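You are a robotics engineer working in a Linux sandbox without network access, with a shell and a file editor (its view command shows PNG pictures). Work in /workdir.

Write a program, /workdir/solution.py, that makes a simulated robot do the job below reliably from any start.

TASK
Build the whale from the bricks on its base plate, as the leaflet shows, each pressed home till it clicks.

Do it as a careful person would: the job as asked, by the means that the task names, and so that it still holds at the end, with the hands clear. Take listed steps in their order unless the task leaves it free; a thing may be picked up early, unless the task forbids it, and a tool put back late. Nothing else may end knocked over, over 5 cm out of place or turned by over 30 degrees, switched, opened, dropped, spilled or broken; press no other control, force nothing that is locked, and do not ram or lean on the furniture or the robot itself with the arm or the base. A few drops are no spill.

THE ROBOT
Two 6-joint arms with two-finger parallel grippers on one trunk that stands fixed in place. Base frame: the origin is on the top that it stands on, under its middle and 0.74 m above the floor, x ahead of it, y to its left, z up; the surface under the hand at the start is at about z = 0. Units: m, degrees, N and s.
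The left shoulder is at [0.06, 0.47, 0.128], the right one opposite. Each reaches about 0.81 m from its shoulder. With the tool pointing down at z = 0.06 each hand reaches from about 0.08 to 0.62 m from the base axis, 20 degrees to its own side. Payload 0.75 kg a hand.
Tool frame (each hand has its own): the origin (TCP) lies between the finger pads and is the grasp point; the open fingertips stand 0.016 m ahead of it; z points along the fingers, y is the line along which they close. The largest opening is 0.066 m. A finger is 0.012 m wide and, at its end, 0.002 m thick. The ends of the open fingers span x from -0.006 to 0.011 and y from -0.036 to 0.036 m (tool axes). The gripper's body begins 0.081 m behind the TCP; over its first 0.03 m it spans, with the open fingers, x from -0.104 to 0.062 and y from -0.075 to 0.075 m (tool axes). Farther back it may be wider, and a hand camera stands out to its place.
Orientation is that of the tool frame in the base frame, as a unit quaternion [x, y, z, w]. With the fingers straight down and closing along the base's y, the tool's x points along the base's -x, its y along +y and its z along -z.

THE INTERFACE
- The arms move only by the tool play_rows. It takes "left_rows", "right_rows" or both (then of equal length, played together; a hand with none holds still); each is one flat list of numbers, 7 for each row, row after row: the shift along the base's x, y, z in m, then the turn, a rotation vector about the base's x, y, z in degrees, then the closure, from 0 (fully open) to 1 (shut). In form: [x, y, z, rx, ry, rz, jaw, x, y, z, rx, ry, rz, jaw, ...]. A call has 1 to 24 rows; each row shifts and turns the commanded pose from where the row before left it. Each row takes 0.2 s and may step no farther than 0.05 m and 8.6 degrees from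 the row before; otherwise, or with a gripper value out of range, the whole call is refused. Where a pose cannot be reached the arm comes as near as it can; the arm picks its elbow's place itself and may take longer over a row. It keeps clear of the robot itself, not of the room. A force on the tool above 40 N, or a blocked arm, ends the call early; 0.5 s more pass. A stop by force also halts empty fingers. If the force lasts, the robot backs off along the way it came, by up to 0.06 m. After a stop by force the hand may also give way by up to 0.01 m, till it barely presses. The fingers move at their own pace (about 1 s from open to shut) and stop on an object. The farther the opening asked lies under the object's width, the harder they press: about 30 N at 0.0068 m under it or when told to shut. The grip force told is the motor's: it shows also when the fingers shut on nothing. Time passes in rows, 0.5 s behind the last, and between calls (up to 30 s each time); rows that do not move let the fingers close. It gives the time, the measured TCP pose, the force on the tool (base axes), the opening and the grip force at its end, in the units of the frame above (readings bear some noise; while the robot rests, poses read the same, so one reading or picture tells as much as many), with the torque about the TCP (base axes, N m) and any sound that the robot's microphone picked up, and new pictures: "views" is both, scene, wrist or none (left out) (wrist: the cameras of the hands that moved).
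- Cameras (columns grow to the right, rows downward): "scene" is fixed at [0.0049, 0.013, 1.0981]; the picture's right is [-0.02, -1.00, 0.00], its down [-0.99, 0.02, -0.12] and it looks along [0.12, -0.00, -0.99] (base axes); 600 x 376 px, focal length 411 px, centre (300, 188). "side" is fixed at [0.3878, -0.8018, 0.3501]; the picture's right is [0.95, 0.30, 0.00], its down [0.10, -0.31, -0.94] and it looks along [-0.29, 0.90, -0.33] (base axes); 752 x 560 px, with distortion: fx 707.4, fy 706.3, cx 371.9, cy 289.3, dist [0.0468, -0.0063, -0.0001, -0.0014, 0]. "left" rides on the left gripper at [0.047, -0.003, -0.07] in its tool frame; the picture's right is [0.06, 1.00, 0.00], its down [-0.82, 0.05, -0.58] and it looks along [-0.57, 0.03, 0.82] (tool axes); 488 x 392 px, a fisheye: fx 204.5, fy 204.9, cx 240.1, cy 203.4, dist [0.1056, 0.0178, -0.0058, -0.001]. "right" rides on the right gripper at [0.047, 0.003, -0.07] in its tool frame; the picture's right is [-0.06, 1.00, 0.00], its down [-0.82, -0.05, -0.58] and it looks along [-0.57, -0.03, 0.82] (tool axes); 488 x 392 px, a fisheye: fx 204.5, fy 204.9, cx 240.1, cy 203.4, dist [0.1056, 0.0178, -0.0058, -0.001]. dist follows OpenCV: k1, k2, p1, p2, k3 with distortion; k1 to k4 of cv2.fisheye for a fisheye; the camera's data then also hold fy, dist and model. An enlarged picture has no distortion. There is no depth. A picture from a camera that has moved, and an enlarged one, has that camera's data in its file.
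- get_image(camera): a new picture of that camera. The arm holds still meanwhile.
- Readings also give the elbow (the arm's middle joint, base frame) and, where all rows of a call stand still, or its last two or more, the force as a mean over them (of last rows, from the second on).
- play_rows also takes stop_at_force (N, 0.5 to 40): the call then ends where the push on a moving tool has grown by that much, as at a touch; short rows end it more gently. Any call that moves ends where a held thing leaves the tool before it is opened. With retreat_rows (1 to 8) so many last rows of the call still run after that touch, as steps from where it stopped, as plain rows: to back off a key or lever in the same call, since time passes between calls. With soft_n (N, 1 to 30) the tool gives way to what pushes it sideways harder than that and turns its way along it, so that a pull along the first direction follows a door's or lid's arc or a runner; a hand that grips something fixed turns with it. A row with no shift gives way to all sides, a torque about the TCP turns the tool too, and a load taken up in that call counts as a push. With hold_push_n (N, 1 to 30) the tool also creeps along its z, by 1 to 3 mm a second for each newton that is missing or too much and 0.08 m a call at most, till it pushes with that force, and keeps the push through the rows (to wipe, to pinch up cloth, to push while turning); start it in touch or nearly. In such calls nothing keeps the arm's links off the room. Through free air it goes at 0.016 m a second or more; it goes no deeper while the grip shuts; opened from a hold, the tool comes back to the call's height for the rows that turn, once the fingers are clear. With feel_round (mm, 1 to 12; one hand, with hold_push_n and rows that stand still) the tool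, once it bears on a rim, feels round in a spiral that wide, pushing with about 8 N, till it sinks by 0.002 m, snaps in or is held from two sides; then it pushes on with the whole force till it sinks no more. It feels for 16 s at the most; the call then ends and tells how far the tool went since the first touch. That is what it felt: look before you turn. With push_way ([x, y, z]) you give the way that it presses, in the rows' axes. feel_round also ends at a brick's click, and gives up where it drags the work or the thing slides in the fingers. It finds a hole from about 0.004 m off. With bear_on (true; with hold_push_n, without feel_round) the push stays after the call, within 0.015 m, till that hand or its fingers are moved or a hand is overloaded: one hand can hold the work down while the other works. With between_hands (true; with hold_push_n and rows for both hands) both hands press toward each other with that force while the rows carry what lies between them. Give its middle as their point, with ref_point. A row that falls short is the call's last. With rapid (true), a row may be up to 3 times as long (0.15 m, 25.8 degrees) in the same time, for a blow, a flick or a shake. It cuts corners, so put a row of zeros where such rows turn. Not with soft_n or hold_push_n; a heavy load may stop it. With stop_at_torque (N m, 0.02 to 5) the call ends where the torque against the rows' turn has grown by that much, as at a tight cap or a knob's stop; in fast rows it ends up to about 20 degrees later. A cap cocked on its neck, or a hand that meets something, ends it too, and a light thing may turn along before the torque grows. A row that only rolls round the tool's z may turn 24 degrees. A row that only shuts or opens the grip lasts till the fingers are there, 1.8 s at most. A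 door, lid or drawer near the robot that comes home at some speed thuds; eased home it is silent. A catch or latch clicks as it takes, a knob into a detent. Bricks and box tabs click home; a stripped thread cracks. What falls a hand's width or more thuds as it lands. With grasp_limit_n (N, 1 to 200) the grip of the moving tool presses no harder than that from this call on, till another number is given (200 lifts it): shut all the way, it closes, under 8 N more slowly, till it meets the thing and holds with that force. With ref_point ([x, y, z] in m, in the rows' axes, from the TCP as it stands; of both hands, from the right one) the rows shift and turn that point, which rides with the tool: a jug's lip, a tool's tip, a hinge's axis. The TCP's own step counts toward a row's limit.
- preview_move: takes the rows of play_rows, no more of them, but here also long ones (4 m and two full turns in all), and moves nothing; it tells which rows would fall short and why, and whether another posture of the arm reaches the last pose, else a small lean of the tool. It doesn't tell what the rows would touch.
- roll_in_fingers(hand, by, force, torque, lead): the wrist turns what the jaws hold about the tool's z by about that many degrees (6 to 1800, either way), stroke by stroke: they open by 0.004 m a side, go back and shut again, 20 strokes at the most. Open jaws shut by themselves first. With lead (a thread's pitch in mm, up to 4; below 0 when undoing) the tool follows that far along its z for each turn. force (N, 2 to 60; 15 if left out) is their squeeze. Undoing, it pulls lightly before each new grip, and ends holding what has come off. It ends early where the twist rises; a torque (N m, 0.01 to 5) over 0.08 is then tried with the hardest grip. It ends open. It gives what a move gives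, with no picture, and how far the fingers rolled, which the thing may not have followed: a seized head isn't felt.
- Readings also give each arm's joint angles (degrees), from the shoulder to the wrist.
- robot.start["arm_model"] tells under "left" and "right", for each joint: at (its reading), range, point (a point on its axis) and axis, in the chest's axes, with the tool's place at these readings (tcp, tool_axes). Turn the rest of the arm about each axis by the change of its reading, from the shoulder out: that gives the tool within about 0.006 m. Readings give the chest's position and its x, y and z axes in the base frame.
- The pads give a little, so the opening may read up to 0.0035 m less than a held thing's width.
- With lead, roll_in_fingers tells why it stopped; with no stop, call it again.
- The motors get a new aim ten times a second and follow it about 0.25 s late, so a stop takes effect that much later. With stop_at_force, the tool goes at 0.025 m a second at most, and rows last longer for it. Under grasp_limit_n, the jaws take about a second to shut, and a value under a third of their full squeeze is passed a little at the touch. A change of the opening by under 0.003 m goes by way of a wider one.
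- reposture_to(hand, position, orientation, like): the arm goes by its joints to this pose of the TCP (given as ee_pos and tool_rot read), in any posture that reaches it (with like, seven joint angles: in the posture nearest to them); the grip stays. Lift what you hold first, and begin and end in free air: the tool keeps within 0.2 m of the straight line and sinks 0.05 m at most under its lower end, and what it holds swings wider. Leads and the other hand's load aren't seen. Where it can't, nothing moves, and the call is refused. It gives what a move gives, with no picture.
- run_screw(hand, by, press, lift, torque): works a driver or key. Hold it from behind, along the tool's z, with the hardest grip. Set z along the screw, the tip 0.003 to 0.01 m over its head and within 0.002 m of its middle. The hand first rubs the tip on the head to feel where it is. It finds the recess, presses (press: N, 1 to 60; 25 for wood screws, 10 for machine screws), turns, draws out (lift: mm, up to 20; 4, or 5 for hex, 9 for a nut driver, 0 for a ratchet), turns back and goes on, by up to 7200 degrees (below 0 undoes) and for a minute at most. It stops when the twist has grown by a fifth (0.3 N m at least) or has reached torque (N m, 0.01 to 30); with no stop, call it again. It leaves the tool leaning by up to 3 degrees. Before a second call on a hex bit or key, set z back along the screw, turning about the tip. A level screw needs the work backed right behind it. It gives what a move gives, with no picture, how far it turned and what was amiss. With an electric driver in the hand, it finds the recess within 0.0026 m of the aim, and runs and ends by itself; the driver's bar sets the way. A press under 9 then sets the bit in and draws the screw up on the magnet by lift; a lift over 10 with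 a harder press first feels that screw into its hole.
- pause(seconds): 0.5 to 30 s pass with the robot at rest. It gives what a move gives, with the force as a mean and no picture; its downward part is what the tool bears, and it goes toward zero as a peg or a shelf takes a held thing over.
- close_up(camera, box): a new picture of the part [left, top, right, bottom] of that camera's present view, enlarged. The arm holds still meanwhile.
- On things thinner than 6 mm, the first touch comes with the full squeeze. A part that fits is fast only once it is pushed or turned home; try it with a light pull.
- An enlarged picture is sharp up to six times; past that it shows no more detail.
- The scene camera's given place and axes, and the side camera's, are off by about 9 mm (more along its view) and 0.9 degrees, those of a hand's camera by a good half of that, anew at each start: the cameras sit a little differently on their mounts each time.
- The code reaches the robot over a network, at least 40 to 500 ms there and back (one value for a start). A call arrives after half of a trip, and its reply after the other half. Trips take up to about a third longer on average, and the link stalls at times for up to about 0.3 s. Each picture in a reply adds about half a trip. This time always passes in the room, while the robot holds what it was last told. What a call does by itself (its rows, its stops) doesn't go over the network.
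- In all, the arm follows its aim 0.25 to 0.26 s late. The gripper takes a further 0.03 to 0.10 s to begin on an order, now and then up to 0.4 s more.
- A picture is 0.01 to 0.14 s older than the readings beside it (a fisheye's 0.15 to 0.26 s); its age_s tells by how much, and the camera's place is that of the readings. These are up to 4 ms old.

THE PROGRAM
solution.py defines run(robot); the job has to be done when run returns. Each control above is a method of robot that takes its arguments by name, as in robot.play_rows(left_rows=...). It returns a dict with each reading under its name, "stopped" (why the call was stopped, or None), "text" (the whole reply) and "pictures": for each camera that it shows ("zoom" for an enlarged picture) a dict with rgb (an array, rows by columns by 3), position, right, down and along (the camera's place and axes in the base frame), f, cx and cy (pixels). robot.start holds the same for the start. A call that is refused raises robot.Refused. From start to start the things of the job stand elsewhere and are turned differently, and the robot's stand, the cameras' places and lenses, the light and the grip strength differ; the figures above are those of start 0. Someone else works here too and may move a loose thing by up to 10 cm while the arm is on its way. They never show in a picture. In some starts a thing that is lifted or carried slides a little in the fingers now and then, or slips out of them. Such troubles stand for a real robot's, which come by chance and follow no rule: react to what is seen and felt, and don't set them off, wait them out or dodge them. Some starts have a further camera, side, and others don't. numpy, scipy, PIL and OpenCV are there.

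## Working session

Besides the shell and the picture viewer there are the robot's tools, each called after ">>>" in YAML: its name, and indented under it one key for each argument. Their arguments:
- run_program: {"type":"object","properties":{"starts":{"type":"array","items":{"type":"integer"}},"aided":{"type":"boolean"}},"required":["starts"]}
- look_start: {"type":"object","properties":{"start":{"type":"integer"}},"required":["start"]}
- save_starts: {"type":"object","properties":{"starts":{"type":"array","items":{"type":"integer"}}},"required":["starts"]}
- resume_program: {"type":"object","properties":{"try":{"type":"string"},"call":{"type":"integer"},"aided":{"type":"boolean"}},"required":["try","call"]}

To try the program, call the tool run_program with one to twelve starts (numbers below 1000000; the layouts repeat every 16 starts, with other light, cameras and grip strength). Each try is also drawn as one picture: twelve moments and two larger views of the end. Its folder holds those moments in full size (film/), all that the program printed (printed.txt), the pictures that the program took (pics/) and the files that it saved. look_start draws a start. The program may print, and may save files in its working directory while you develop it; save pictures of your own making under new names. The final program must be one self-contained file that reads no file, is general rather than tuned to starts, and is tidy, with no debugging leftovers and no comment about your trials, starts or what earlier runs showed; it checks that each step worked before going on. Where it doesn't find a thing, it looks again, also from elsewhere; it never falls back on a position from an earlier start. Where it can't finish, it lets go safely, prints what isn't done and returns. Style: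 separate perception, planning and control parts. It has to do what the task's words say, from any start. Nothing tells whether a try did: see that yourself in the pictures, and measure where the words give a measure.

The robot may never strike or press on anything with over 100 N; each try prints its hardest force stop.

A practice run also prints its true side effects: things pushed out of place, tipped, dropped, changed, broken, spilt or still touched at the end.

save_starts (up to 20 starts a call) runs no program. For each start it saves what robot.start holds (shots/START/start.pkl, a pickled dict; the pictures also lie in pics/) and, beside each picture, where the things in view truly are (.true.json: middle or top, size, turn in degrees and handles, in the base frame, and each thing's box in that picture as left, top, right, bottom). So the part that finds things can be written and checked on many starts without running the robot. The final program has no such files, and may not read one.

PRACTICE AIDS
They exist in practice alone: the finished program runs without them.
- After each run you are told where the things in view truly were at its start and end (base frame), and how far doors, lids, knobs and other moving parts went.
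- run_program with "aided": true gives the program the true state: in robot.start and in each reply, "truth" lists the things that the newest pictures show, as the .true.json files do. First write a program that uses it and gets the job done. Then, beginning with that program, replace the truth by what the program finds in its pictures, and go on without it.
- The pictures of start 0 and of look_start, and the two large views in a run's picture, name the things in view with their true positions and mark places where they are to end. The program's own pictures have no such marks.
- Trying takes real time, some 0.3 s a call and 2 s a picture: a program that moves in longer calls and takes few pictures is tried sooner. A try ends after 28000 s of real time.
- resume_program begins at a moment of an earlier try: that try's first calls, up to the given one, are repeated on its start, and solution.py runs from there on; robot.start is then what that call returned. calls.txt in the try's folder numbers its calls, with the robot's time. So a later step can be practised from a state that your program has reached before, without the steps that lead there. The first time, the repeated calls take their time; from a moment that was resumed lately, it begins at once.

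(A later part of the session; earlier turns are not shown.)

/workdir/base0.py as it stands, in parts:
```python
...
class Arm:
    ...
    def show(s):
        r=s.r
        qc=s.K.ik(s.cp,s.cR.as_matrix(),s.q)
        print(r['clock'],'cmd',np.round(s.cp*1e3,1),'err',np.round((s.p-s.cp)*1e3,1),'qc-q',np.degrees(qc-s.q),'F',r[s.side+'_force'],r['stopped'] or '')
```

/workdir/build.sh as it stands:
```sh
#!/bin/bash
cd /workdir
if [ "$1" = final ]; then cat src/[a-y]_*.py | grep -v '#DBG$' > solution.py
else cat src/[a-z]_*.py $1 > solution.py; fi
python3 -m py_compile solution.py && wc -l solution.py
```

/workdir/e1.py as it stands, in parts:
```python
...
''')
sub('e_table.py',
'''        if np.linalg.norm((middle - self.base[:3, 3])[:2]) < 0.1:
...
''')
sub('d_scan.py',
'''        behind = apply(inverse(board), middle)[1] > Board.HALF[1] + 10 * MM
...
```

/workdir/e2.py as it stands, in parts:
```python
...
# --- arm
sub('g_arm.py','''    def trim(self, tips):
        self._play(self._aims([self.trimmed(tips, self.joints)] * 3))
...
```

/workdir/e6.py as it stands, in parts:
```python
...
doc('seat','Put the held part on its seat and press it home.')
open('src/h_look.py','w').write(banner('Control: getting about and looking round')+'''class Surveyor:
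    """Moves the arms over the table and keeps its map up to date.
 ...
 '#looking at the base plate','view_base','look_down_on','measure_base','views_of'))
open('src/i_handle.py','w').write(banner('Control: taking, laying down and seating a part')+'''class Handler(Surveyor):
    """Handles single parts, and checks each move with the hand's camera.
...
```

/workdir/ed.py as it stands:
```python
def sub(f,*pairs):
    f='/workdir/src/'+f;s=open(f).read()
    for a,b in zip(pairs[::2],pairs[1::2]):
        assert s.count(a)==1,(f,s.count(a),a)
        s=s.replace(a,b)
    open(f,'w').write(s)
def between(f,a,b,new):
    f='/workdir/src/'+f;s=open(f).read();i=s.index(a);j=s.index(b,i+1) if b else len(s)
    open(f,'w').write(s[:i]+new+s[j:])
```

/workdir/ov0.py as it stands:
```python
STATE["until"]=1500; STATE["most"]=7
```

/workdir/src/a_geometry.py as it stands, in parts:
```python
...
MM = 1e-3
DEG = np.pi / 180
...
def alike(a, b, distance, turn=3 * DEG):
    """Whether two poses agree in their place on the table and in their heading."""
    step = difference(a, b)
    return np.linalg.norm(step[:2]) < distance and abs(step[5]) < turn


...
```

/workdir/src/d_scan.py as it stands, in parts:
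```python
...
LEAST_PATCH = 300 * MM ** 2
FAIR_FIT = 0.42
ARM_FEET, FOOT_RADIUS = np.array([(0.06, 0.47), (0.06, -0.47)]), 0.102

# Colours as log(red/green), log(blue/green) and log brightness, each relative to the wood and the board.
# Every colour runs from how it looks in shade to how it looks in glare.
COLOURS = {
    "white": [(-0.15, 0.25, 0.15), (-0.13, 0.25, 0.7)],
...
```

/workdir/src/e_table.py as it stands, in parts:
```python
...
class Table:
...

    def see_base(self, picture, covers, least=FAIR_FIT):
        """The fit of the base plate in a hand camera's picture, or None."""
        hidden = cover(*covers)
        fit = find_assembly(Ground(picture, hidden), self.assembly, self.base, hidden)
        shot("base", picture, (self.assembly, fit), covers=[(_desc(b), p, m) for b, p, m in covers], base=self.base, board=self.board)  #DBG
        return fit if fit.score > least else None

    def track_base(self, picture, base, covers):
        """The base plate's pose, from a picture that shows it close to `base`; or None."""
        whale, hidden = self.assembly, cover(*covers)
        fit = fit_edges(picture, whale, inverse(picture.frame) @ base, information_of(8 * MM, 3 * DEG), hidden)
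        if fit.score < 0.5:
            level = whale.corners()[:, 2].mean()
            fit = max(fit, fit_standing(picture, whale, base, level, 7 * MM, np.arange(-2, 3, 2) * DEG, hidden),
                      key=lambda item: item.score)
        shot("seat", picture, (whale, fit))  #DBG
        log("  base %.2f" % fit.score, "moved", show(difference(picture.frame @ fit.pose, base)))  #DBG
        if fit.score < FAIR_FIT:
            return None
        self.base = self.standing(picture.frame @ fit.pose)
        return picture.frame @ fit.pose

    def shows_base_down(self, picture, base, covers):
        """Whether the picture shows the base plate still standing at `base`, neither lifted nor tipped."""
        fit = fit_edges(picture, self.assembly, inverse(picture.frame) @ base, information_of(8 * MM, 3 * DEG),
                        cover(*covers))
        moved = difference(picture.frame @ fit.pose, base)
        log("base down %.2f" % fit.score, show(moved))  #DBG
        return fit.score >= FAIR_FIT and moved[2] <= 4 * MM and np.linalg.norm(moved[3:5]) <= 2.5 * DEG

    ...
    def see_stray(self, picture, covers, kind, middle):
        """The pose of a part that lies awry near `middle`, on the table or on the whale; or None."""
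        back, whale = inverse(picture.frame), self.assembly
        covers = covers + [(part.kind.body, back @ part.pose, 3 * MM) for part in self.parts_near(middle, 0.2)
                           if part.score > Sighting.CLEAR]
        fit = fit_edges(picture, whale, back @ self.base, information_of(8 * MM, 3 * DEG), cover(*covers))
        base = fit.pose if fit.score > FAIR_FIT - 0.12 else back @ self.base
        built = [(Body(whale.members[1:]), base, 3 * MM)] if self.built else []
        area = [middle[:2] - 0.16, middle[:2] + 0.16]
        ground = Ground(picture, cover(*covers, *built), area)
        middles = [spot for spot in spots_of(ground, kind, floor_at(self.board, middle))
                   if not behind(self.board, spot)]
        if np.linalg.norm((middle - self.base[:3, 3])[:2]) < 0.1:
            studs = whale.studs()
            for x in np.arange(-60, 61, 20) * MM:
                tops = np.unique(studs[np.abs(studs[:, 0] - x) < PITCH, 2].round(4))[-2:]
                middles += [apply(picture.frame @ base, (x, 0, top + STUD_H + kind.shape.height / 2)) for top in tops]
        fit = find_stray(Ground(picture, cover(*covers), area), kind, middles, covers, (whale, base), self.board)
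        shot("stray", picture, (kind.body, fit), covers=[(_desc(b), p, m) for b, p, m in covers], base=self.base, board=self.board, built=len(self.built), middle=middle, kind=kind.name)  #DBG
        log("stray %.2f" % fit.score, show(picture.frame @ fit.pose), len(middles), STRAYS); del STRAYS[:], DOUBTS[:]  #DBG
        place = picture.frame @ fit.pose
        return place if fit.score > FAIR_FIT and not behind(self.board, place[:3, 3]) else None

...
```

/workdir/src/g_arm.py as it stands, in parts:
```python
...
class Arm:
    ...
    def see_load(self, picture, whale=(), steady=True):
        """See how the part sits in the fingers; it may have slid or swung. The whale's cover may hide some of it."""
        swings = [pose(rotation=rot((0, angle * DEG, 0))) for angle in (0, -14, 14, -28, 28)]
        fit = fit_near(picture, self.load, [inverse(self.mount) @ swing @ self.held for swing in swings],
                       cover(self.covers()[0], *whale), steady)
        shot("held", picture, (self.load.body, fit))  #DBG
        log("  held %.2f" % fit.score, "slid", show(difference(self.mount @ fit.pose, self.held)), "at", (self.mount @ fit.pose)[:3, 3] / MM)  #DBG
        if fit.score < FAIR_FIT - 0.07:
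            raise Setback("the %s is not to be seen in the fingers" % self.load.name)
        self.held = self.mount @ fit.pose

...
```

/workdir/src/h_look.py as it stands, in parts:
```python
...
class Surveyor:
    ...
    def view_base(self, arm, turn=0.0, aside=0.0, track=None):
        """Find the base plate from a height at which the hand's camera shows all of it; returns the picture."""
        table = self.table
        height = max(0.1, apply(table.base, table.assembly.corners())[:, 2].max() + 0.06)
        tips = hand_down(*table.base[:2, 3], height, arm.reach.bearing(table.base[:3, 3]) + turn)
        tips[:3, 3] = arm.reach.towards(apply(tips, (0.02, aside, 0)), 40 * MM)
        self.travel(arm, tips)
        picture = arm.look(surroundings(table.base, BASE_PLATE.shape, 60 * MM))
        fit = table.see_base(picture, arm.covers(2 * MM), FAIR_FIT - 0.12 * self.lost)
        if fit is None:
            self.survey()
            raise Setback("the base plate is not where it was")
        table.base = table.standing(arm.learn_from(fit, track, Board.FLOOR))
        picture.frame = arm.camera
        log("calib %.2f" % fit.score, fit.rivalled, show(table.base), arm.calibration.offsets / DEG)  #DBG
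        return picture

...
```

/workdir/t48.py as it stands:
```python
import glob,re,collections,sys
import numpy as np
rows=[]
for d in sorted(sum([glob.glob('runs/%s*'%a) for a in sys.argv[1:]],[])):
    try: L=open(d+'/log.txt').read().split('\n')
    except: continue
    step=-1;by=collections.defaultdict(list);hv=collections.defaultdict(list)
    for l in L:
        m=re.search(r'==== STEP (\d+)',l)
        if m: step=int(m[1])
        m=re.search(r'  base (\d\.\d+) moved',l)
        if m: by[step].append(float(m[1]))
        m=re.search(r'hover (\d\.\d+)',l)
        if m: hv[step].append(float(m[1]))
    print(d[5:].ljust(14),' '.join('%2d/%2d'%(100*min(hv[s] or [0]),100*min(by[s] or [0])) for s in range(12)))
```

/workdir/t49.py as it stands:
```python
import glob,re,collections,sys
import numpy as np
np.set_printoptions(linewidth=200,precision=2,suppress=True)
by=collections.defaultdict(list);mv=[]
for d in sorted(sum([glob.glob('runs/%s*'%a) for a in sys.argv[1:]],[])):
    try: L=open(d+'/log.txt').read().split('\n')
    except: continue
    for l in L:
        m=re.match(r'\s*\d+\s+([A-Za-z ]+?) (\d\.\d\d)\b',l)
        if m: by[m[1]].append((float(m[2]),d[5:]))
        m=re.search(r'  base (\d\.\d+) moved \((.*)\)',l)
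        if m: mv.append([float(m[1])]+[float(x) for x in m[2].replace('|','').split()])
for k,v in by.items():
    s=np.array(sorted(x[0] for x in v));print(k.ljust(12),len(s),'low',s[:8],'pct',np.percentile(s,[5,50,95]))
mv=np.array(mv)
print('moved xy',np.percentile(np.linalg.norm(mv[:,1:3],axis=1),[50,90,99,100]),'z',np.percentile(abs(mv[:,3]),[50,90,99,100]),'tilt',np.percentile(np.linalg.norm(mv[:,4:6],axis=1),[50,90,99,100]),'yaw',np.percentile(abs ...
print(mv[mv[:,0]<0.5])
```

```bash
cd /workdir && cat > e9.py <<'E'
from ed import *
sub('d_scan.py','''FAIR_FIT = 0.42
ARM_FEET, FOOT_RADIUS = np.array([(0.06, 0.47), (0.06, -0.47)]), 0.102
''','''ARM_FEET, FOOT_RADIUS = np.array([(0.06, 0.47), (0.06, -0.47)]), 0.102

# The least score of a fit. The better a thing's place is known beforehand, the less of it has to show.
FAIR_FIT, WEAK_FIT, FAINT_FIT = 0.42, 0.35, 0.3
''')
sub('e_table.py','least=FAIR_FIT','least=WEAK_FIT',
'''        if fit.score < FAIR_FIT:
            return None
        self.base = self.standing''','''        if fit.score < (FAINT_FIT if alike(picture.frame @ fit.pose, base, 3 * MM, DEG) else FAIR_FIT):
            return None
        self.base = self.standing''',
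'fit.score >= FAIR_FIT and moved','fit.score >= WEAK_FIT and moved',
'FAIR_FIT - 0.12','FAINT_FIT')
sub('g_arm.py','FAIR_FIT - 0.07','WEAK_FIT')
sub('i_handle.py','FAIR_FIT - 0.07','WEAK_FIT')
sub('h_look.py','FAIR_FIT - 0.12 * self.lost','FAINT_FIT if self.lost else WEAK_FIT','FAIR_FIT - 0.12','FAINT_FIT')
E
python3 e9.py; grep -n "FAIR_FIT -" src/*.py; python3 lint.py; ./build.sh ov0.py
```

```text
unused arg edges _eye
unused arg edges _spacing
undefined set()
no docstring: []
2688 lines
2767 solution.py
```

>>> run_program:
  starts: [99,104,109,110,111,112,113,114,115,116,117,118]

```text
start 99: the program ran to its end; ended at 699 s after 387 calls; force stops 0; side effects: none; picture: runs/033_start99/film.png
truly, at the start (base frame, m): light green base plate middle [0.281, 0.034, 0.013], turned 164.0 degrees; white two-by-four brick middle [0.331, 0.247, 0.02], turned -128.0 degrees; white two-by-three brick middle [0.217, 0.252, 0.02], turned -81.0 degrees; grey two-by-six building plate middle [0.192, -0.204, 0.013], turned -83.0 degrees; red two-by-two building plate middle [0.202, -0.107, 0.013], turned -108.0 degrees; blue two-by-four building plate middle [0.275, 0.167, 0.013], turned -26.0 degrees; blue two-by-four brick middle [0.302, -0.084, 0.02], turned -81.0 degrees; blue two-by-two sloped brick middle [0.393, 0.339, 0.02], turned 162.0 degrees; blue two-by-two brick middle [0.342, 0.147, 0.02], turned 3.0 degrees; grey two-by-four building plate middle [-0.005, 0.174, 0.005], turned 119.0 degrees; blue two-by-two sloped brick middle [0.223, 0.535, 0.012], turned -113.0 degrees; light blue round brick middle [0.193, 0.188, 0.02], turned -98.0 degrees; white round plate middle [0.365, -0.23, 0.013], turned -63.0 degrees; building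 board middle [0.285, 0.07, 0.007], turned -90.0 degrees; whale leaflet middle [0.546, 0.051, 0.133], turned -91.0 degrees
truly, at the end (base frame, m): light green base plate middle [0.283, 0.036, 0.013], turned 164.0 degrees; white two-by-four brick middle [0.314, 0.027, 0.026], turned -16.0 degrees; white two-by-three brick middle [0.26, 0.043, 0.026], turned -16.0 degrees; grey two-by-six building plate middle [0.299, 0.032, 0.039], turned -106.0 degrees; red two-by-two building plate middle [0.33, 0.023, 0.039], turned -16.0 degrees; blue two-by-four building plate middle [0.253, 0.045, 0.039], turned -16.0 degrees; blue two-by-four brick middle [0.314, 0.027, 0.052], turned 164.0 degrees; blue two-by-two sloped brick middle [0.329, 0.023, 0.071], turned -17.0 degrees; blue two-by-two brick middle [0.237, 0.05, 0.052], turned 74.0 degrees; grey two-by-four building plate middle [0.237, 0.05, 0.064], turned 74.0 degrees; blue two-by-two sloped brick middle [0.268, 0.041, 0.052], turned 163.0 degrees; light blue round brick middle [0.299, 0.032, 0.071], turned -16.0 degrees; white round plate middle [0.299, 0.032, 0.084], turned -16.0 degrees
The whale is built.
clock 698.9

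start 104: the program ran to its end; ended at 746 s after 411 calls; force stops 0; side effects: none; picture: runs/033_start104/film.png
truly, at the start (base frame, m): light green base plate middle [0.273, -0.027, 0.013], turned -103.0 degrees; white two-by-four brick middle [0.354, 0.139, 0.02], turned 173.0 degrees; white two-by-three brick middle [0.155, 0.104, 0.012], turned -118.0 degrees; grey two-by-six building plate middle [0.393, -0.27, 0.013], turned 67.0 degrees; red two-by-two building plate middle [0.412, -0.09, 0.013], turned 180.0 degrees; blue two-by-four building plate middle [0.38, 0.476, 0.005], turned 10.0 degrees; blue two-by-four brick middle [0.421, -0.171, 0.02], turned -28.0 degrees; blue two-by-two sloped brick middle [0.205, 0.465, 0.012], turned -179.0 degrees; blue two-by-two brick middle [0.259, -0.297, 0.02], turned -134.0 degrees; grey two-by-four building plate middle [0.406, 0.24, 0.013], turned -112.0 degrees; blue two-by-two sloped brick middle [0.239, 0.141, 0.02], turned 66.0 degrees; light blue round brick middle [0.145, 0.205, 0.012], turned 96.0 degrees; white round plate middle [0.406, -0.038, 0.013], turned 76.0 degrees; building board middle [0.335, 0.02, 0.007], turned -90.0 degrees; whale leaflet middle [0.612, 0.049, 0.133], turned -90.0 degrees
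truly, at the end (base frame, m): light green base plate middle [0.269, -0.031, 0.013], turned -102.0 degrees; white two-by-four brick middle [0.263, -0.063, 0.026], turned 78.0 degrees; white two-by-three brick middle [0.274, -0.008, 0.026], turned -102.0 degrees; grey two-by-six building plate middle [0.266, -0.047, 0.039], turned -12.0 degrees; red two-by-two building plate middle [0.26, -0.078, 0.039], turned 169.0 degrees; blue two-by-four building plate middle [0.276, 0.0, 0.039], turned -102.0 degrees; blue two-by-four brick middle [0.263, -0.063, 0.052], turned -102.0 degrees; blue two-by-two sloped brick middle [0.272, -0.016, 0.052], turned 78.0 degrees; blue two-by-two brick middle [0.279, 0.016, 0.052], turned -102.0 degrees; grey two-by-four building plate middle [0.279, 0.016, 0.065], turned -12.0 degrees; blue two-by-two sloped brick middle [0.259, -0.078, 0.071], turned -102.0 degrees; light blue round brick middle [0.266, -0.047, 0.071], turned 79.0 degrees; white round plate middle [0.266, -0.047, 0.084], turned 79.0 degrees
Setback: the white 2x3 brick is no longer where it was
Setback: the red 2x2 plate is not seated
The whale is built.
clock 745.9

start 109: the program ran to its end; ended at 748 s after 437 calls; force stops 0; side effects: none; picture: runs/033_start109/film.png
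truly, at the start (base frame, m): light green base plate middle [0.326, -0.146, 0.013], turned 87.0 degrees; white two-by-four brick middle [0.09, 0.16, 0.012], turned 74.0 degrees; white two-by-three brick middle [0.318, 0.274, 0.02], turned -151.0 degrees; grey two-by-six building plate middle [0.124, -0.235, 0.005], turned 104.0 degrees; red two-by-two building plate middle [0.387, -0.349, 0.013], turned -89.0 degrees; blue two-by-four building plate middle [0.382, 0.41, 0.005], turned -109.0 degrees; blue two-by-four brick middle [0.308, -0.41, 0.02], turned -138.0 degrees; blue two-by-two sloped brick middle [0.261, 0.379, 0.012], turned 46.0 degrees; blue two-by-two brick middle [0.228, -0.038, 0.02], turned -88.0 degrees; grey two-by-four building plate middle [0.393, -0.016, 0.013], turned 64.0 degrees; blue two-by-two sloped brick middle [0.306, 0.215, 0.02], turned -100.0 degrees; light blue round brick middle [0.261, 0.136, 0.02], turned 32.0 degrees; white round plate middle [0.231, -0.435, 0.013], turned 79.0 degrees; building board middle [0.335, -0.08, 0.007], turned -90.0 degrees; whale leaflet middle [0.599, -0.09, 0.133], turned -91.0 degrees
truly, at the end (base frame, m): light green base plate middle [0.325, -0.141, 0.013], turned 86.0 degrees; white two-by-four brick middle [0.327, -0.109, 0.026], turned 86.0 degrees; white two-by-three brick middle [0.324, -0.165, 0.026], turned 86.0 degrees; grey two-by-six building plate middle [0.326, -0.125, 0.039], turned -4.0 degrees; red two-by-two building plate middle [0.329, -0.093, 0.039], turned -4.0 degrees; blue two-by-four building plate middle [0.323, -0.173, 0.039], turned 86.0 degrees; blue two-by-four brick middle [0.327, -0.109, 0.052], turned -94.0 degrees; blue two-by-two sloped brick middle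 [0.324, -0.157, 0.052], turned -94.0 degrees; blue two-by-two brick middle [0.322, -0.189, 0.052], turned -94.0 degrees; grey two-by-four building plate middle [0.322, -0.189, 0.064], turned -4.0 degrees; blue two-by-two sloped brick middle [0.329, -0.093, 0.071], turned 86.0 degrees; light blue round brick middle [0.326, -0.125, 0.071], turned -4.0 degrees; white round plate middle [0.326, -0.125, 0.084], turned 176.0 degrees
The whale is built.
clock 748.3

start 110: the program ran to its end; ended at 687 s after 417 calls; force stops 0; side effects: none; picture: runs/033_start110/film.png
truly, at the start (base frame, m): light green base plate middle [0.4, -0.047, 0.013], turned 94.0 degrees; white two-by-four brick middle [0.325, 0.157, 0.02], turned 8.0 degrees; white two-by-three brick middle [0.067, 0.148, 0.012], turned -121.0 degrees; grey two-by-six building plate middle [0.409, -0.246, 0.013], turned -113.0 degrees; red two-by-two building plate middle [0.351, -0.344, 0.013], turned -36.0 degrees; blue two-by-four building plate middle [0.432, 0.095, 0.013], turned 117.0 degrees; blue two-by-four brick middle [0.231, -0.243, 0.02], turned 105.0 degrees; blue two-by-two sloped brick middle [0.42, 0.183, 0.02], turned -69.0 degrees; blue two-by-two brick middle [0.169, 0.033, 0.012], turned 91.0 degrees; grey two-by-four building plate middle [0.144, 0.26, 0.005], turned 54.0 degrees; blue two-by-two sloped brick middle [0.243, -0.024, 0.02], turned 140.0 degrees; light blue round brick middle [0.329, 0.475, 0.012], turned 22.0 degrees; white round plate middle [0.312, -0.155, 0.013], turned 53.0 degrees; building board middle [0.335, 0.02, 0.007], turned -90.0 degrees; whale leaflet middle [0.606, 0.044, 0.133], turned -89.0 degrees
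truly, at the end (base frame, m): light green base plate middle [0.385, -0.089, 0.013], turned 95.0 degrees; white two-by-four brick middle [0.388, -0.121, 0.026], turned -85.0 degrees; white two-by-three brick middle [0.383, -0.065, 0.026], turned -85.0 degrees; grey two-by-six building plate middle [0.386, -0.105, 0.039], turned -175.0 degrees; red two-by-two building plate middle [0.389, -0.137, 0.039], turned 5.0 degrees; blue two-by-four building plate middle [0.382, -0.057, 0.039], turned 95.0 degrees; blue two-by-four brick middle [0.388, -0.121, 0.052], turned 95.0 degrees; blue two-by-two sloped brick middle [0.389, -0.137, 0.071], turned -85.0 degrees; blue two-by-two brick middle [0.381, -0.041, 0.052], turned 95.0 degrees; grey two-by-four building plate middle [0.381, -0.041, 0.065], turned 5.0 degrees; blue two-by-two sloped brick middle [0.383, -0.073, 0.052], turned 95.0 degrees; light blue round brick middle [0.386, -0.105, 0.071], turned -85.0 degrees; white round plate middle [0.386, -0.105, 0.084], turned 95.0 degrees
The whale is built.
clock 687.0

start 111: the program ran to its end; ended at 708 s after 392 calls; force stops 0; side effects: none; picture: runs/033_start111/film.png
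truly, at the start (base frame, m): light green base plate middle [0.273, 0.112, 0.013], turned -98.0 degrees; white two-by-four brick middle [0.364, 0.24, 0.02], turned 175.0 degrees; white two-by-three brick middle [0.394, 0.104, 0.02], turned 86.0 degrees; grey two-by-six building plate middle [0.264, -0.211, 0.013], turned 12.0 degrees; red two-by-two building plate middle [0.175, -0.097, 0.013], turned -54.0 degrees; blue two-by-four building plate middle [0.032, 0.169, 0.005], turned 117.0 degrees; blue two-by-four brick middle [0.18, -0.005, 0.02], turned 91.0 degrees; blue two-by-two sloped brick middle [0.326, 0.554, 0.012], turned 57.0 degrees; blue two-by-two brick middle [0.231, -0.287, 0.02], turned 36.0 degrees; grey two-by-four building plate middle [0.239, 0.244, 0.013], turned 17.0 degrees; blue two-by-two sloped brick middle [0.312, -0.054, 0.02], turned -27.0 degrees; light blue round brick middle [0.183, 0.316, 0.02], turned -168.0 degrees; white round plate middle [0.24, -0.042, 0.013], turned -178.0 degrees; whale leaflet middle [0.539, 0.069, 0.133], turned -91.0 degrees; building board middle [0.284, 0.069, 0.007], turned -90.0 degrees
truly, at the end (base frame, m): light green base plate middle [0.267, 0.108, 0.013], turned -98.0 degrees; white two-by-four brick middle [0.263, 0.076, 0.026], turned -98.0 degrees; white two-by-three brick middle [0.271, 0.132, 0.026], turned 82.0 degrees; grey two-by-six building plate middle [0.265, 0.092, 0.039], turned 172.0 degrees; red two-by-two building plate middle [0.26, 0.06, 0.039], turned 172.0 degrees; blue two-by-four building plate middle [0.272, 0.139, 0.039], turned 82.0 degrees; blue two-by-four brick middle [0.263, 0.076, 0.052], turned 82.0 degrees; blue two-by-two sloped brick middle [0.269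, 0.124, 0.052], turned 82.0 degrees; blue two-by-two brick middle [0.274, 0.155, 0.052], turned 82.0 degrees; grey two-by-four building plate middle [0.274, 0.155, 0.065], turned -8.0 degrees; blue two-by-two sloped brick middle [0.26, 0.06, 0.071], turned -98.0 degrees; light blue round brick middle [0.265, 0.092, 0.071], turned 172.0 degrees; white round plate middle [0.265, 0.092, 0.084], turned 172.0 degrees
Setback: the right arm was stopped: stopped in row 15 (right hand): the held thing left the tool; the commanded pose is now the measured one
The whale is built.
clock 708.1

start 112: the program ran to its end; ended at 719 s after 365 calls; force stops 0; side effects: none; picture: runs/033_start112/film.png
truly, at the start (base frame, m): light green base plate middle [0.243, 0.08, 0.013], turned -110.0 degrees; white two-by-four brick middle [0.048, 0.12, 0.012], turned -106.0 degrees; white two-by-three brick middle [0.362, 0.142, 0.02], turned 29.0 degrees; grey two-by-six building plate middle [0.086, -0.153, 0.005], turned -95.0 degrees; red two-by-two building plate middle [0.339, -0.309, 0.013], turned -118.0 degrees; blue two-by-four building plate middle [-0.009, 0.251, 0.005], turned -97.0 degrees; blue two-by-four brick middle [0.364, -0.056, 0.02], turned 171.0 degrees; blue two-by-two sloped brick middle [0.227, 0.47, 0.012], turned -90.0 degrees; blue two-by-two brick middle [0.184, -0.264, 0.02], turned -56.0 degrees; grey two-by-four building plate middle [0.218, 0.29, 0.013], turned -92.0 degrees; blue two-by-two sloped brick middle [0.374, 0.296, 0.02], turned -88.0 degrees; light blue round brick middle [0.062, 0.198, 0.012], turned -91.0 degrees; white round plate middle [0.118, -0.012, 0.005], turned 130.0 degrees; building board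 middle [0.285, 0.02, 0.007], turned -90.0 degrees; whale leaflet middle [0.557, 0.018, 0.133], turned -89.0 degrees
truly, at the end (base frame, m): light green base plate middle [0.244, 0.084, 0.013], turned -110.0 degrees; white two-by-four brick middle [0.233, 0.054, 0.026], turned -110.0 degrees; white two-by-three brick middle [0.252, 0.106, 0.026], turned 70.0 degrees; grey two-by-six building plate middle [0.238, 0.069, 0.039], turned -20.0 degrees; red two-by-two building plate middle [0.227, 0.039, 0.039], turned -110.0 degrees; blue two-by-four building plate middle [0.255, 0.114, 0.039], turned -110.0 degrees; blue two-by-four brick middle [0.233, 0.054, 0.052], turned 70.0 degrees; blue two-by-two sloped brick middle [0.249, 0.099, 0.052], turned 70.0 degrees; blue two-by-two brick middle [0.26, 0.129, 0.052], turned -20.0 degrees; grey two-by-four building plate middle [0.26, 0.129, 0.065], turned -20.0 degrees; blue two-by-two sloped brick middle [0.227, 0.039, 0.071], turned -110.0 degrees; light blue round brick middle [0.238, 0.069, 0.071], turned -110.0 degrees; white round plate middle [0.238, 0.069, 0.084], turned -20.0 degrees
The whale is built.
clock 718.5

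start 113: the program ran to its end; ended at 640 s after 413 calls; force stops 0; side effects: none; picture: runs/033_start113/film.png
truly, at the start (base frame, m): light green base plate middle [0.318, -0.103, 0.013], turned -91.0 degrees; white two-by-four brick middle [0.108, 0.148, 0.012], turned 65.0 degrees; white two-by-three brick middle [0.382, 0.014, 0.02], turned 176.0 degrees; grey two-by-six building plate middle [0.245, -0.34, 0.013], turned -84.0 degrees; red two-by-two building plate middle [0.354, -0.247, 0.013], turned 114.0 degrees; blue two-by-four building plate middle [0.434, 0.115, 0.013], turned 111.0 degrees; blue two-by-four brick middle [0.423, -0.198, 0.02], turned 162.0 degrees; blue two-by-two sloped brick middle [0.321, 0.011, 0.02], turned 176.0 degrees; blue two-by-two brick middle [0.18, -0.046, 0.012], turned 82.0 degrees; grey two-by-four building plate middle [0.376, 0.25, 0.013], turned -5.0 degrees; blue two-by-two sloped brick middle [0.229, -0.204, 0.02], turned 103.0 degrees; light blue round brick middle [0.147, 0.328, 0.012], turned -168.0 degrees; white round plate middle [0.121, -0.288, 0.005], turned -135.0 degrees; building board middle [0.335, -0.1, 0.007], turned -90.0 degrees; whale leaflet middle [0.598, -0.076, 0.133], turned -92.0 degrees
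truly, at the end (base frame, m): light green base plate middle [0.312, -0.106, 0.013], turned -91.0 degrees; white two-by-four brick middle [0.313, -0.074, 0.026], turned 89.0 degrees; white two-by-three brick middle [0.312, -0.13, 0.026], turned -91.0 degrees; grey two-by-six building plate middle [0.313, -0.09, 0.039], turned 179.0 degrees; red two-by-two building plate middle [0.313, -0.058, 0.039], turned 179.0 degrees; blue two-by-four building plate middle [0.312, -0.138, 0.039], turned 89.0 degrees; blue two-by-four brick middle [0.313, -0.074, 0.052], turned 89.0 degrees; blue two-by-two sloped brick middle [0.313, -0.058, 0.071], turned 89.0 degrees; blue two-by-two brick middle [0.312, -0.154, 0.052], turned 180.0 degrees; grey two-by-four building plate middle [0.312, -0.154, 0.065], turned 179.0 degrees; blue two-by-two sloped brick middle [0.312, -0.122, 0.052], turned -91.0 degrees; light blue round brick middle [0.313, -0.09, 0.071], turned 89.0 degrees; white round plate middle [0.313, -0.09, 0.084], turned -90.0 degrees; building board middle [0.335, -0.1, 0.007], turned -90.0 degrees
Setback: the light blue round brick is no longer where it was
The whale is built.
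clock 640.0

start 114: the program ran to its end; ended at 561 s after 326 calls; force stops 0; side effects: none; picture: runs/033_start114/film.png
truly, at the start (base frame, m): light green base plate middle [0.304, 0.008, 0.013], turned 174.0 degrees; white two-by-four brick middle [0.121, 0.157, 0.012], turned 130.0 degrees; white two-by-three brick middle [0.358, 0.122, 0.02], turned 169.0 degrees; grey two-by-six building plate middle [0.14, -0.087, 0.005], turned -146.0 degrees; red two-by-two building plate middle [0.18, 0.003, 0.005], turned -161.0 degrees; blue two-by-four building plate middle [0.364, 0.479, 0.005], turned 8.0 degrees; blue two-by-four brick middle [0.092, -0.245, 0.012], turned -120.0 degrees; blue two-by-two sloped brick middle [0.169, 0.373, 0.012], turned -115.0 degrees; blue two-by-two brick middle [0.317, -0.313, 0.02], turned 30.0 degrees; grey two-by-four building plate middle [0.268, 0.155, 0.013], turned -155.0 degrees; blue two-by-two sloped brick middle [0.405, 0.371, 0.02], turned -152.0 degrees; light blue round brick middle [0.414, 0.186, 0.02], turned -172.0 degrees; white round plate middle [0.405, -0.291, 0.013], turned 135.0 degrees; building board middle [0.335, 0.02, 0.007], turned -90.0 degrees; whale leaflet middle [0.599, 0.012, 0.133], turned -92.0 degrees
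truly, at the end (base frame, m): light green base plate middle [0.3, 0.01, 0.013], turned 174.0 degrees; white two-by-four brick middle [0.268, 0.014, 0.026], turned 174.0 degrees; white two-by-three brick middle [0.324, 0.008, 0.026], turned 174.0 degrees; grey two-by-six building plate middle [0.284, 0.012, 0.039], turned -96.0 degrees; red two-by-two building plate middle [0.252, 0.016, 0.039], turned -6.0 degrees; blue two-by-four building plate middle [0.332, 0.007, 0.039], turned -6.0 degrees; blue two-by-four brick middle [0.268, 0.014, 0.052], turned 174.0 degrees; blue two-by-two sloped brick middle [0.252, 0.016, 0.071], turned 174.0 degrees; blue two-by-two brick middle [0.348, 0.005, 0.052], turned -6.0 degrees; grey two-by-four building plate middle [0.348, 0.005, 0.065], turned 84.0 degrees; blue two-by-two sloped brick middle [0.316, 0.009, 0.052], turned -6.0 degrees; light blue round brick middle [0.284, 0.012, 0.071], turned -96.0 degrees; white round plate middle [0.284, 0.012, 0.084], turned 84.0 degrees
Setback: the white 2x4 brick is no longer where it was
The whale is built.
clock 560.9

start 115: the program ran to its end; ended at 571 s after 333 calls; force stops 0; side effects: none; picture: runs/033_start115/film.png
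truly, at the start (base frame, m): light green base plate middle [0.281, 0.034, 0.013], turned 165.0 degrees; white two-by-four brick middle [0.331, 0.247, 0.02], turned -128.0 degrees; white two-by-three brick middle [0.217, 0.252, 0.02], turned -81.0 degrees; grey two-by-six building plate middle [0.192, -0.204, 0.013], turned -83.0 degrees; red two-by-two building plate middle [0.202, -0.107, 0.013], turned -108.0 degrees; blue two-by-four building plate middle [0.275, 0.167, 0.013], turned -26.0 degrees; blue two-by-four brick middle [0.302, -0.084, 0.02], turned -81.0 degrees; blue two-by-two sloped brick middle [0.393, 0.339, 0.02], turned 162.0 degrees; blue two-by-two brick middle [0.342, 0.147, 0.02], turned 3.0 degrees; grey two-by-four building plate middle [-0.005, 0.174, 0.005], turned 119.0 degrees; blue two-by-two sloped brick middle [0.223, 0.535, 0.012], turned -113.0 degrees; light blue round brick middle [0.193, 0.188, 0.02], turned -98.0 degrees; white round plate middle [0.365, -0.23, 0.013], turned -63.0 degrees; building board middle [0.285, 0.07, 0.007], turned -90.0 degrees; whale leaflet middle [0.546, 0.051, 0.133], turned -91.0 degrees
truly, at the end (base frame, m): light green base plate middle [0.281, 0.032, 0.013], turned 164.0 degrees; white two-by-four brick middle [0.25, 0.041, 0.026], turned -16.0 degrees; white two-by-three brick middle [0.304, 0.026, 0.026], turned -16.0 degrees; grey two-by-six building plate middle [0.266, 0.036, 0.039], turned -106.0 degrees; red two-by-two building plate middle [0.235, 0.045, 0.039], turned -16.0 degrees; blue two-by-four building plate middle [0.312, 0.024, 0.039], turned -16.0 degrees; blue two-by-four brick middle [0.25, 0.041, 0.052], turned -16.0 degrees; blue two-by-two sloped brick middle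 [0.297, 0.028, 0.052], turned -15.0 degrees; blue two-by-two brick middle [0.327, 0.019, 0.052], turned 74.0 degrees; grey two-by-four building plate middle [0.328, 0.019, 0.065], turned 74.0 degrees; blue two-by-two sloped brick middle [0.235, 0.045, 0.071], turned 164.0 degrees; light blue round brick middle [0.266, 0.036, 0.071], turned -16.0 degrees; white round plate middle [0.266, 0.036, 0.084], turned -16.0 degrees
The whale is built.
clock 570.9

start 116: the program ran to its end; ended at 494 s after 300 calls; force stops 0; side effects: none; picture: runs/033_start116/film.png
truly, at the start (base frame, m): light green base plate middle [0.228, -0.015, 0.013], turned 100.0 degrees; white two-by-four brick middle [0.329, 0.316, 0.02], turned -124.0 degrees; white two-by-three brick middle [0.229, 0.295, 0.02], turned -163.0 degrees; grey two-by-six building plate middle [0.364, 0.001, 0.013], turned 100.0 degrees; red two-by-two building plate middle [0.223, -0.335, 0.013], turned -36.0 degrees; blue two-by-four building plate middle [0.012, 0.188, 0.005], turned 126.0 degrees; blue two-by-four brick middle [0.274, -0.185, 0.02], turned -120.0 degrees; blue two-by-two sloped brick middle [0.268, 0.496, 0.012], turned -74.0 degrees; blue two-by-two brick middle [0.199, -0.14, 0.02], turned -24.0 degrees; grey two-by-four building plate middle [0.382, 0.163, 0.013], turned 123.0 degrees; blue two-by-two sloped brick middle [0.109, 0.084, 0.012], turned 69.0 degrees; light blue round brick middle [0.291, 0.114, 0.02], turned 33.0 degrees; white round plate middle [0.106, -0.079, 0.005], turned 54.0 degrees; building board middle [0.289, 0.003, 0.007], turned -90.0 degrees; whale leaflet middle [0.54, 0.043, 0.133], turned -90.0 degrees
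truly, at the end (base frame, m): light green base plate middle [0.228, -0.015, 0.013], turned 100.0 degrees; white two-by-four brick middle [0.222, 0.017, 0.026], turned 100.0 degrees; white two-by-three brick middle [0.232, -0.039, 0.026], turned 100.0 degrees; grey two-by-six building plate middle [0.225, 0.001, 0.039], turned -170.0 degrees; red two-by-two building plate middle [0.22, 0.032, 0.039], turned 10.0 degrees; blue two-by-four building plate middle [0.233, -0.047, 0.039], turned 100.0 degrees; blue two-by-four brick middle [0.222, 0.017, 0.052], turned -80.0 degrees; blue two-by-two sloped brick middle [0.23, -0.031, 0.052], turned -80.0 degrees; blue two-by-two brick middle [0.236, -0.062, 0.052], turned 9.0 degrees; grey two-by-four building plate middle [0.236, -0.062, 0.065], turned -170.0 degrees; blue two-by-two sloped brick middle [0.219, 0.032, 0.071], turned 100.0 degrees; light blue round brick middle [0.225, 0.001, 0.071], turned 10.0 degrees; white round plate middle [0.225, 0.001, 0.084], turned 100.0 degrees
The whale is built.
clock 493.4

start 117: the program ran to its end; ended at 656 s after 403 calls; force stops 0; side effects: none; picture: runs/033_start117/film.png
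truly, at the start (base frame, m): light green base plate middle [0.374, -0.121, 0.013], turned 57.0 degrees; white two-by-four brick middle [0.394, 0.16, 0.02], turned -1.0 degrees; white two-by-three brick middle [0.36, 0.279, 0.02], turned -117.0 degrees; grey two-by-six building plate middle [0.162, -0.348, 0.005], turned -118.0 degrees; red two-by-two building plate middle [0.136, 0.002, 0.005], turned 106.0 degrees; blue two-by-four building plate middle [0.247, 0.067, 0.013], turned -2.0 degrees; blue two-by-four brick middle [0.353, -0.399, 0.02], turned 159.0 degrees; blue two-by-two sloped brick middle [0.164, 0.189, 0.012], turned 52.0 degrees; blue two-by-two brick middle [0.092, -0.181, 0.012], turned 95.0 degrees; grey two-by-four building plate middle [0.235, 0.396, 0.005], turned 166.0 degrees; blue two-by-two sloped brick middle [0.26, 0.136, 0.02], turned 10.0 degrees; light blue round brick middle [0.33, 0.048, 0.02], turned -90.0 degrees; white round plate middle [0.283, -0.333, 0.013], turned -141.0 degrees; building board middle [0.335, -0.08, 0.007], turned -90.0 degrees; whale leaflet middle [0.614, -0.084, 0.133], turned -89.0 degrees
truly, at the end (base frame, m): light green base plate middle [0.372, -0.122, 0.013], turned 57.0 degrees; white two-by-four brick middle [0.389, -0.095, 0.026], turned -123.0 degrees; white two-by-three brick middle [0.359, -0.142, 0.026], turned -123.0 degrees; grey two-by-six building plate middle [0.381, -0.108, 0.039], turned 147.0 degrees; red two-by-two building plate middle [0.398, -0.081, 0.039], turned 57.0 degrees; blue two-by-four building plate middle [0.354, -0.148, 0.039], turned 57.0 degrees; blue two-by-four brick middle [0.389, -0.095, 0.052], turned -123.0 degrees; blue two-by-two sloped brick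 middle [0.398, -0.081, 0.071], turned 57.0 degrees; blue two-by-two brick middle [0.346, -0.162, 0.052], turned 57.0 degrees; grey two-by-four building plate middle [0.346, -0.162, 0.064], turned -33.0 degrees; blue two-by-two sloped brick middle [0.363, -0.135, 0.052], turned -123.0 degrees; light blue round brick middle [0.381, -0.108, 0.071], turned -33.0 degrees; white round plate middle [0.381, -0.108, 0.084], turned -123.0 degrees
The whale is built.
clock 655.6

start 118: the program ran to its end; ended at 598 s after 377 calls; force stops 0; side effects: none; picture: runs/033_start118/film.png
truly, at the start (base frame, m): light green base plate middle [0.3, -0.035, 0.013], turned -132.0 degrees; white two-by-four brick middle [0.391, 0.239, 0.02], turned 85.0 degrees; white two-by-three brick middle [0.333, 0.336, 0.02], turned 39.0 degrees; grey two-by-six building plate middle [0.325, -0.334, 0.013], turned -66.0 degrees; red two-by-two building plate middle [0.113, 0.018, 0.005], turned 35.0 degrees; blue two-by-four building plate middle [0.18, 0.051, 0.013], turned -91.0 degrees; blue two-by-four brick middle [0.179, -0.347, 0.02], turned -95.0 degrees; blue two-by-two sloped brick middle [0.254, 0.437, 0.012], turned 4.0 degrees; blue two-by-two brick middle [0.253, -0.196, 0.02], turned 25.0 degrees; grey two-by-four building plate middle [0.338, 0.156, 0.013], turned 61.0 degrees; blue two-by-two sloped brick middle [0.026, 0.232, 0.012], turned -47.0 degrees; light blue round brick middle [0.035, 0.075, 0.012], turned -90.0 degrees; white round plate middle [0.38, -0.211, 0.013], turned 83.0 degrees; building board middle [0.285, -0.03, 0.007], turned -90.0 degrees; whale leaflet middle [0.546, -0.033, 0.133], turned -92.0 degrees
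truly, at the end (base frame, m): light green base plate middle [0.296, -0.039, 0.013], turned -132.0 degrees; white two-by-four brick middle [0.318, -0.015, 0.026], turned 48.0 degrees; white two-by-three brick middle [0.28, -0.057, 0.026], turned -132.0 degrees; grey two-by-six building plate middle [0.307, -0.027, 0.039], turned -42.0 degrees; red two-by-two building plate middle [0.329, -0.003, 0.039], turned 48.0 degrees; blue two-by-four building plate middle [0.275, -0.063, 0.039], turned -132.0 degrees; blue two-by-four brick middle [0.318, -0.015, 0.052], turned -132.0 degrees; blue two-by-two sloped brick middle [0.286, -0.051, 0.052], turned -132.0 degrees; blue two-by-two brick middle [0.264, -0.075, 0.052], turned 48.0 degrees; grey two-by-four building plate middle [0.264, -0.075, 0.065], turned 138.0 degrees; blue two-by-two sloped brick middle [0.329, -0.003, 0.071], turned 48.0 degrees; light blue round brick middle [0.307, -0.027, 0.071], turned 138.0 degrees; white round plate middle [0.307, -0.027, 0.084], turned 48.0 degrees
The whale is built.
clock 598.2
```

```bash
cd /workdir; python3 t48.py 033; python3 t49.py 033 | head -11; grep -n "drag\|==== STEP\|hover\|heading\|calib" runs/033_start110/log.txt | cut -c1-100 | head -50; grep -n "better_place_for_base" -A28 src/f_plan.py
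```

```text
033_start104   71/68 66/65 63/59 63/65 48/47 53/56 57/55 54/48 63/62 56/56 49/53 52/53
033_start109   70/68 63/62 69/68 62/64 64/60 63/62 63/60 60/54 62/57 63/55 61/61 60/56
033_start110   56/67 69/69 70/65 65/64 56/57 62/57 64/63 64/61 57/62 55/56 60/59 60/59
033_start111   71/68 59/60 69/66 54/56 60/56 57/54 63/57 49/50 59/59 60/57 57/55 56/54
033_start112   70/65 56/52 65/64 52/52 54/56 59/59 52/52 52/44 56/59 60/56 53/50 53/52
033_start113   73/71 66/63 69/68 63/63 62/61 63/63 62/59 59/53 61/59 61/60 62/62 57/62
033_start114   63/64 68/67 64/66 66/62 61/64 63/62 62/60 62/60 59/65 60/56 57/62 53/60
033_start115   67/68 67/64 60/60 65/63 56/53 56/60 65/61 60/59 64/61 63/61 63/63 54/55
033_start116   68/68 71/69 66/68 65/65 60/59 62/59 63/62 56/52 63/60 64/60 63/62 56/57
033_start117   71/67 65/66 73/68 62/64 66/63 62/56 64/61 66/55 66/64 63/61 63/61 59/62
033_start118   64/67 65/60 68/66 60/63 66/60 64/61 63/56 56/50 64/57 56/54 59/56 56/57
033_start99    69/64 59/55 65/64 55/54 56/55 65/60 56/50 50/45 49/52 46/40 52/50 47/51
scene board  13 low [0.68 0.74 0.75 0.76 0.78 0.79 0.8  0.8 ] pct [0.72 0.8  0.83]
fingers      25 low [0.86 0.93 0.93 0.95 0.95 0.95 0.95 0.95] pct [0.93 0.96 0.98]
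calib        49 low [0.45 0.48 0.49 0.49 0.52 0.52 0.52 0.53] pct [0.49 0.59 0.67]
take         193 low [0.03 0.03 0.03 0.59 0.59 0.59 0.61 0.62] pct [0.62 0.71 0.82]
held         779 low [0.4  0.44 0.45 0.46 0.46 0.47 0.47 0.48] pct [0.51 0.62 0.75]
hover        148 low [0.46 0.47 0.48 0.49 0.49 0.49 0.5  0.51] pct [0.51 0.62 0.7 ]
base         559 low [0.4  0.4  0.41 0.41 0.44 0.44 0.45 0.45] pct [0.51 0.61 0.69]
SURE         159 low [0.4  0.46 0.47 0.48 0.49 0.49 0.49 0.49] pct [0.51 0.61 0.71]
stray        1 low [0.55] pct [0.55 0.55 0.55]
base down    1 low [0.47] pct [0.47 0.47 0.47]
moved xy [0.41 1.14 1.84 2.44] z [0.1 0.4 0.8 1.1] tilt [0.1  0.22 0.43 0.58] yaw [0.   0.1  0.24 0.5 ]
5:    6 heading [np.float64(2.986221415854882), np.float64(2.709088981191506)] (393 -71 8.0 y-87 t0.
13:   33 calib 0.58 False (409 -40 8.0 y-85 t0.0) [ 0.    0.06  0.07 -3.1   0.06  0.03]
17:   37 calib 0.59 False (410 -37 8.0 y-85 t0.0) [-0.   -0.09  0.24 -3.04  0.34  0.14]
27:   55 calib 0.65 False (413 -52 8.0 y-91 t0.0) [ 0.    0.09  0.08 -2.2  -0.57  0.02]
31:   59 calib 0.54 False (409 -50 8.0 y-87 t0.0) [ 0.03  0.04  0.15 -2.07 -0.94 -3.34]
33:   59 ==== STEP 0 white 2x4 brick
34:   59 drag base [-11.65 -43.47   0.  ]
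38:   64 hover 0.56 False (3.8 -3.0 0.5 | 0.1 0.0 -0.1) [ 1.07  0.05  0.17 -2.14 -0.93 -3.29]
41:   73   drag miss (1.1 -3.2 0.2 | -0.2 0.4 0.2) [ 6.4  7.2 -0.4]
46:   77 hover 0.58 False (-1.4 2.0 -0.2 | 0.2 -0.0 -0.3) [ 1.07  0.06  0.13 -2.19 -0.84 -3.09]
94:  136 hover 0.59 False (-4.7 2.6 0.3 | 0.2 0.0 0.0) [ 1.07  0.04  0.19 -2.21 -0.83 -3.06]
123:  153 ==== STEP 1 white 2x3 brick
171:  210 hover 0.69 False (-1.0 -0.3 0.2 | 0.0 -0.0 0.0) [ 1.08  0.05  0.2  -2.21 -0.8  -3.05]
190:  222 ==== STEP 2 grey 2x6 plate
209:  237 hover 0.70 False (4.1 -3.4 -0.1 | -0.1 0.0 -0.0) [ 1.08  0.07  0.16 -2.23 -0.77 -3.05]
241:  263 ==== STEP 3 blue 2x4 plate
288:  317 hover 0.65 False (-4.4 2.9 -0.1 | 0.2 -0.0 0.1) [ 1.08  0.06  0.16 -2.24 -0.75 -3.04]
312:  331 ==== STEP 4 red 2x2 plate
331:  345 hover 0.57 False (1.6 0.3 0.0 | 0.2 -0.1 -0.1) [ 1.08  0.16 -0.01 -2.23 -0.66 -3.01]
360:  362 ==== STEP 5 blue 2x4 brick
379:  376 hover 0.62 False (-0.2 -0.0 0.0 | 0.1 -0.2 -0.0) [ 1.09  0.19 -0.07 -2.24 -0.62 -3.  ]
408:  392 ==== STEP 6 blue sloped brick
427:  406 hover 0.64 False (-1.3 -0.5 -0.2 | 0.1 0.0 0.1) [ 1.09  0.18 -0.06 -2.25 -0.6  -3.  ]
446:  418 ==== STEP 7 blue 2x2 brick
466:  434 hover 0.64 False (-0.5 0.2 0.0 | 0.2 -0.0 -0.0) [ 1.09  0.19 -0.08 -2.26 -0.59 -3.01]
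485:  446 ==== STEP 8 grey 2x4 plate
532:  507 hover 0.58 False (4.1 -1.4 0.0 | -0.1 0.3 -0.0) [ 1.1   0.21 -0.11 -2.26 -0.6  -2.97]
551:  519 ==== STEP 9 blue sloped brick
598:  574 hover 0.55 False (-0.4 4.3 0.1 | 0.0 -0.1 -0.0) [ 1.1   0.21 -0.1  -2.25 -0.61 -2.95]
623:  590 ==== STEP 10 light blue round brick
670:  643 hover 0.60 False (0.2 0.4 -0.1 | 0.1 -0.0 0.1) [ 1.1   0.21 -0.11 -2.25 -0.59 -2.95]
689:  655 ==== STEP 11 white round plate
708:  670 hover 0.60 False (0.2 -0.2 -0.1 | 0.1 0.1 -0.0) [ 1.1   0.22 -0.12 -2.26 -0.57 -2.93]
367:    def better_place_for_base(self, steps, allowed):
368-        """A shift of the base plate that brings the seats of these steps into easier reach, or None."""
369-        def cost_at(shift):
370-            table = copy.copy(self.table)
371-            table.base = pose(shift) @ table.base
372-            planner = Planner(table, self.reaches)
373-            return max(min(planner.best_seater(step)[0], 10) for step in steps) + 10 * np.linalg.norm(shift)
374-
375-        cost = cost_at(np.zeros(3))
376-        if cost < self.MOST_STRAIN:
377-            return None
378-        others = low_obstacles(self.table, self.reaches, self.table.assembly)
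379-        lengths = np.arange(15 * MM, allowed + MM, 15 * MM)
380-        best = min(free_shifts(BASE_PLATE.shape, self.table.base, others, lengths, 3 * MM), key=cost_at, default=None)
381-        return best if best is not None and cost_at(best) < cost - 0.3 else None
382-
383-    def dragging(self, place, touches, shift):
384-        """How to drag the thing at `place` by the shift with shut fingertips: the cost, the arm and the best grip."""
385-        options = [(np.inf, None, None)]
386-        for touch in touches:
387-            tips = place @ touch.tips
388-            lead = tips[:3, 3] - place[:3, 3]
389-            if self.low.room(apply(raised(tips, STUD_H + 4 * MM), hand_points(0.0))) > 8 * MM:
390-                cost = 30 * abs(np.cross(unit(shift), lead)[2]) - 10 * lead @ unit(shift) + 0.5 * touch.oddities
391-                for reach in self.reaches:
392-                    strain = self.strain(reach, tips) + self.strain(reach, pose(shift) @ tips)
393-                    options.append((cost + strain, reach, touch.tips))
394-        return min(options, key=lambda option: option[0])
395-
```

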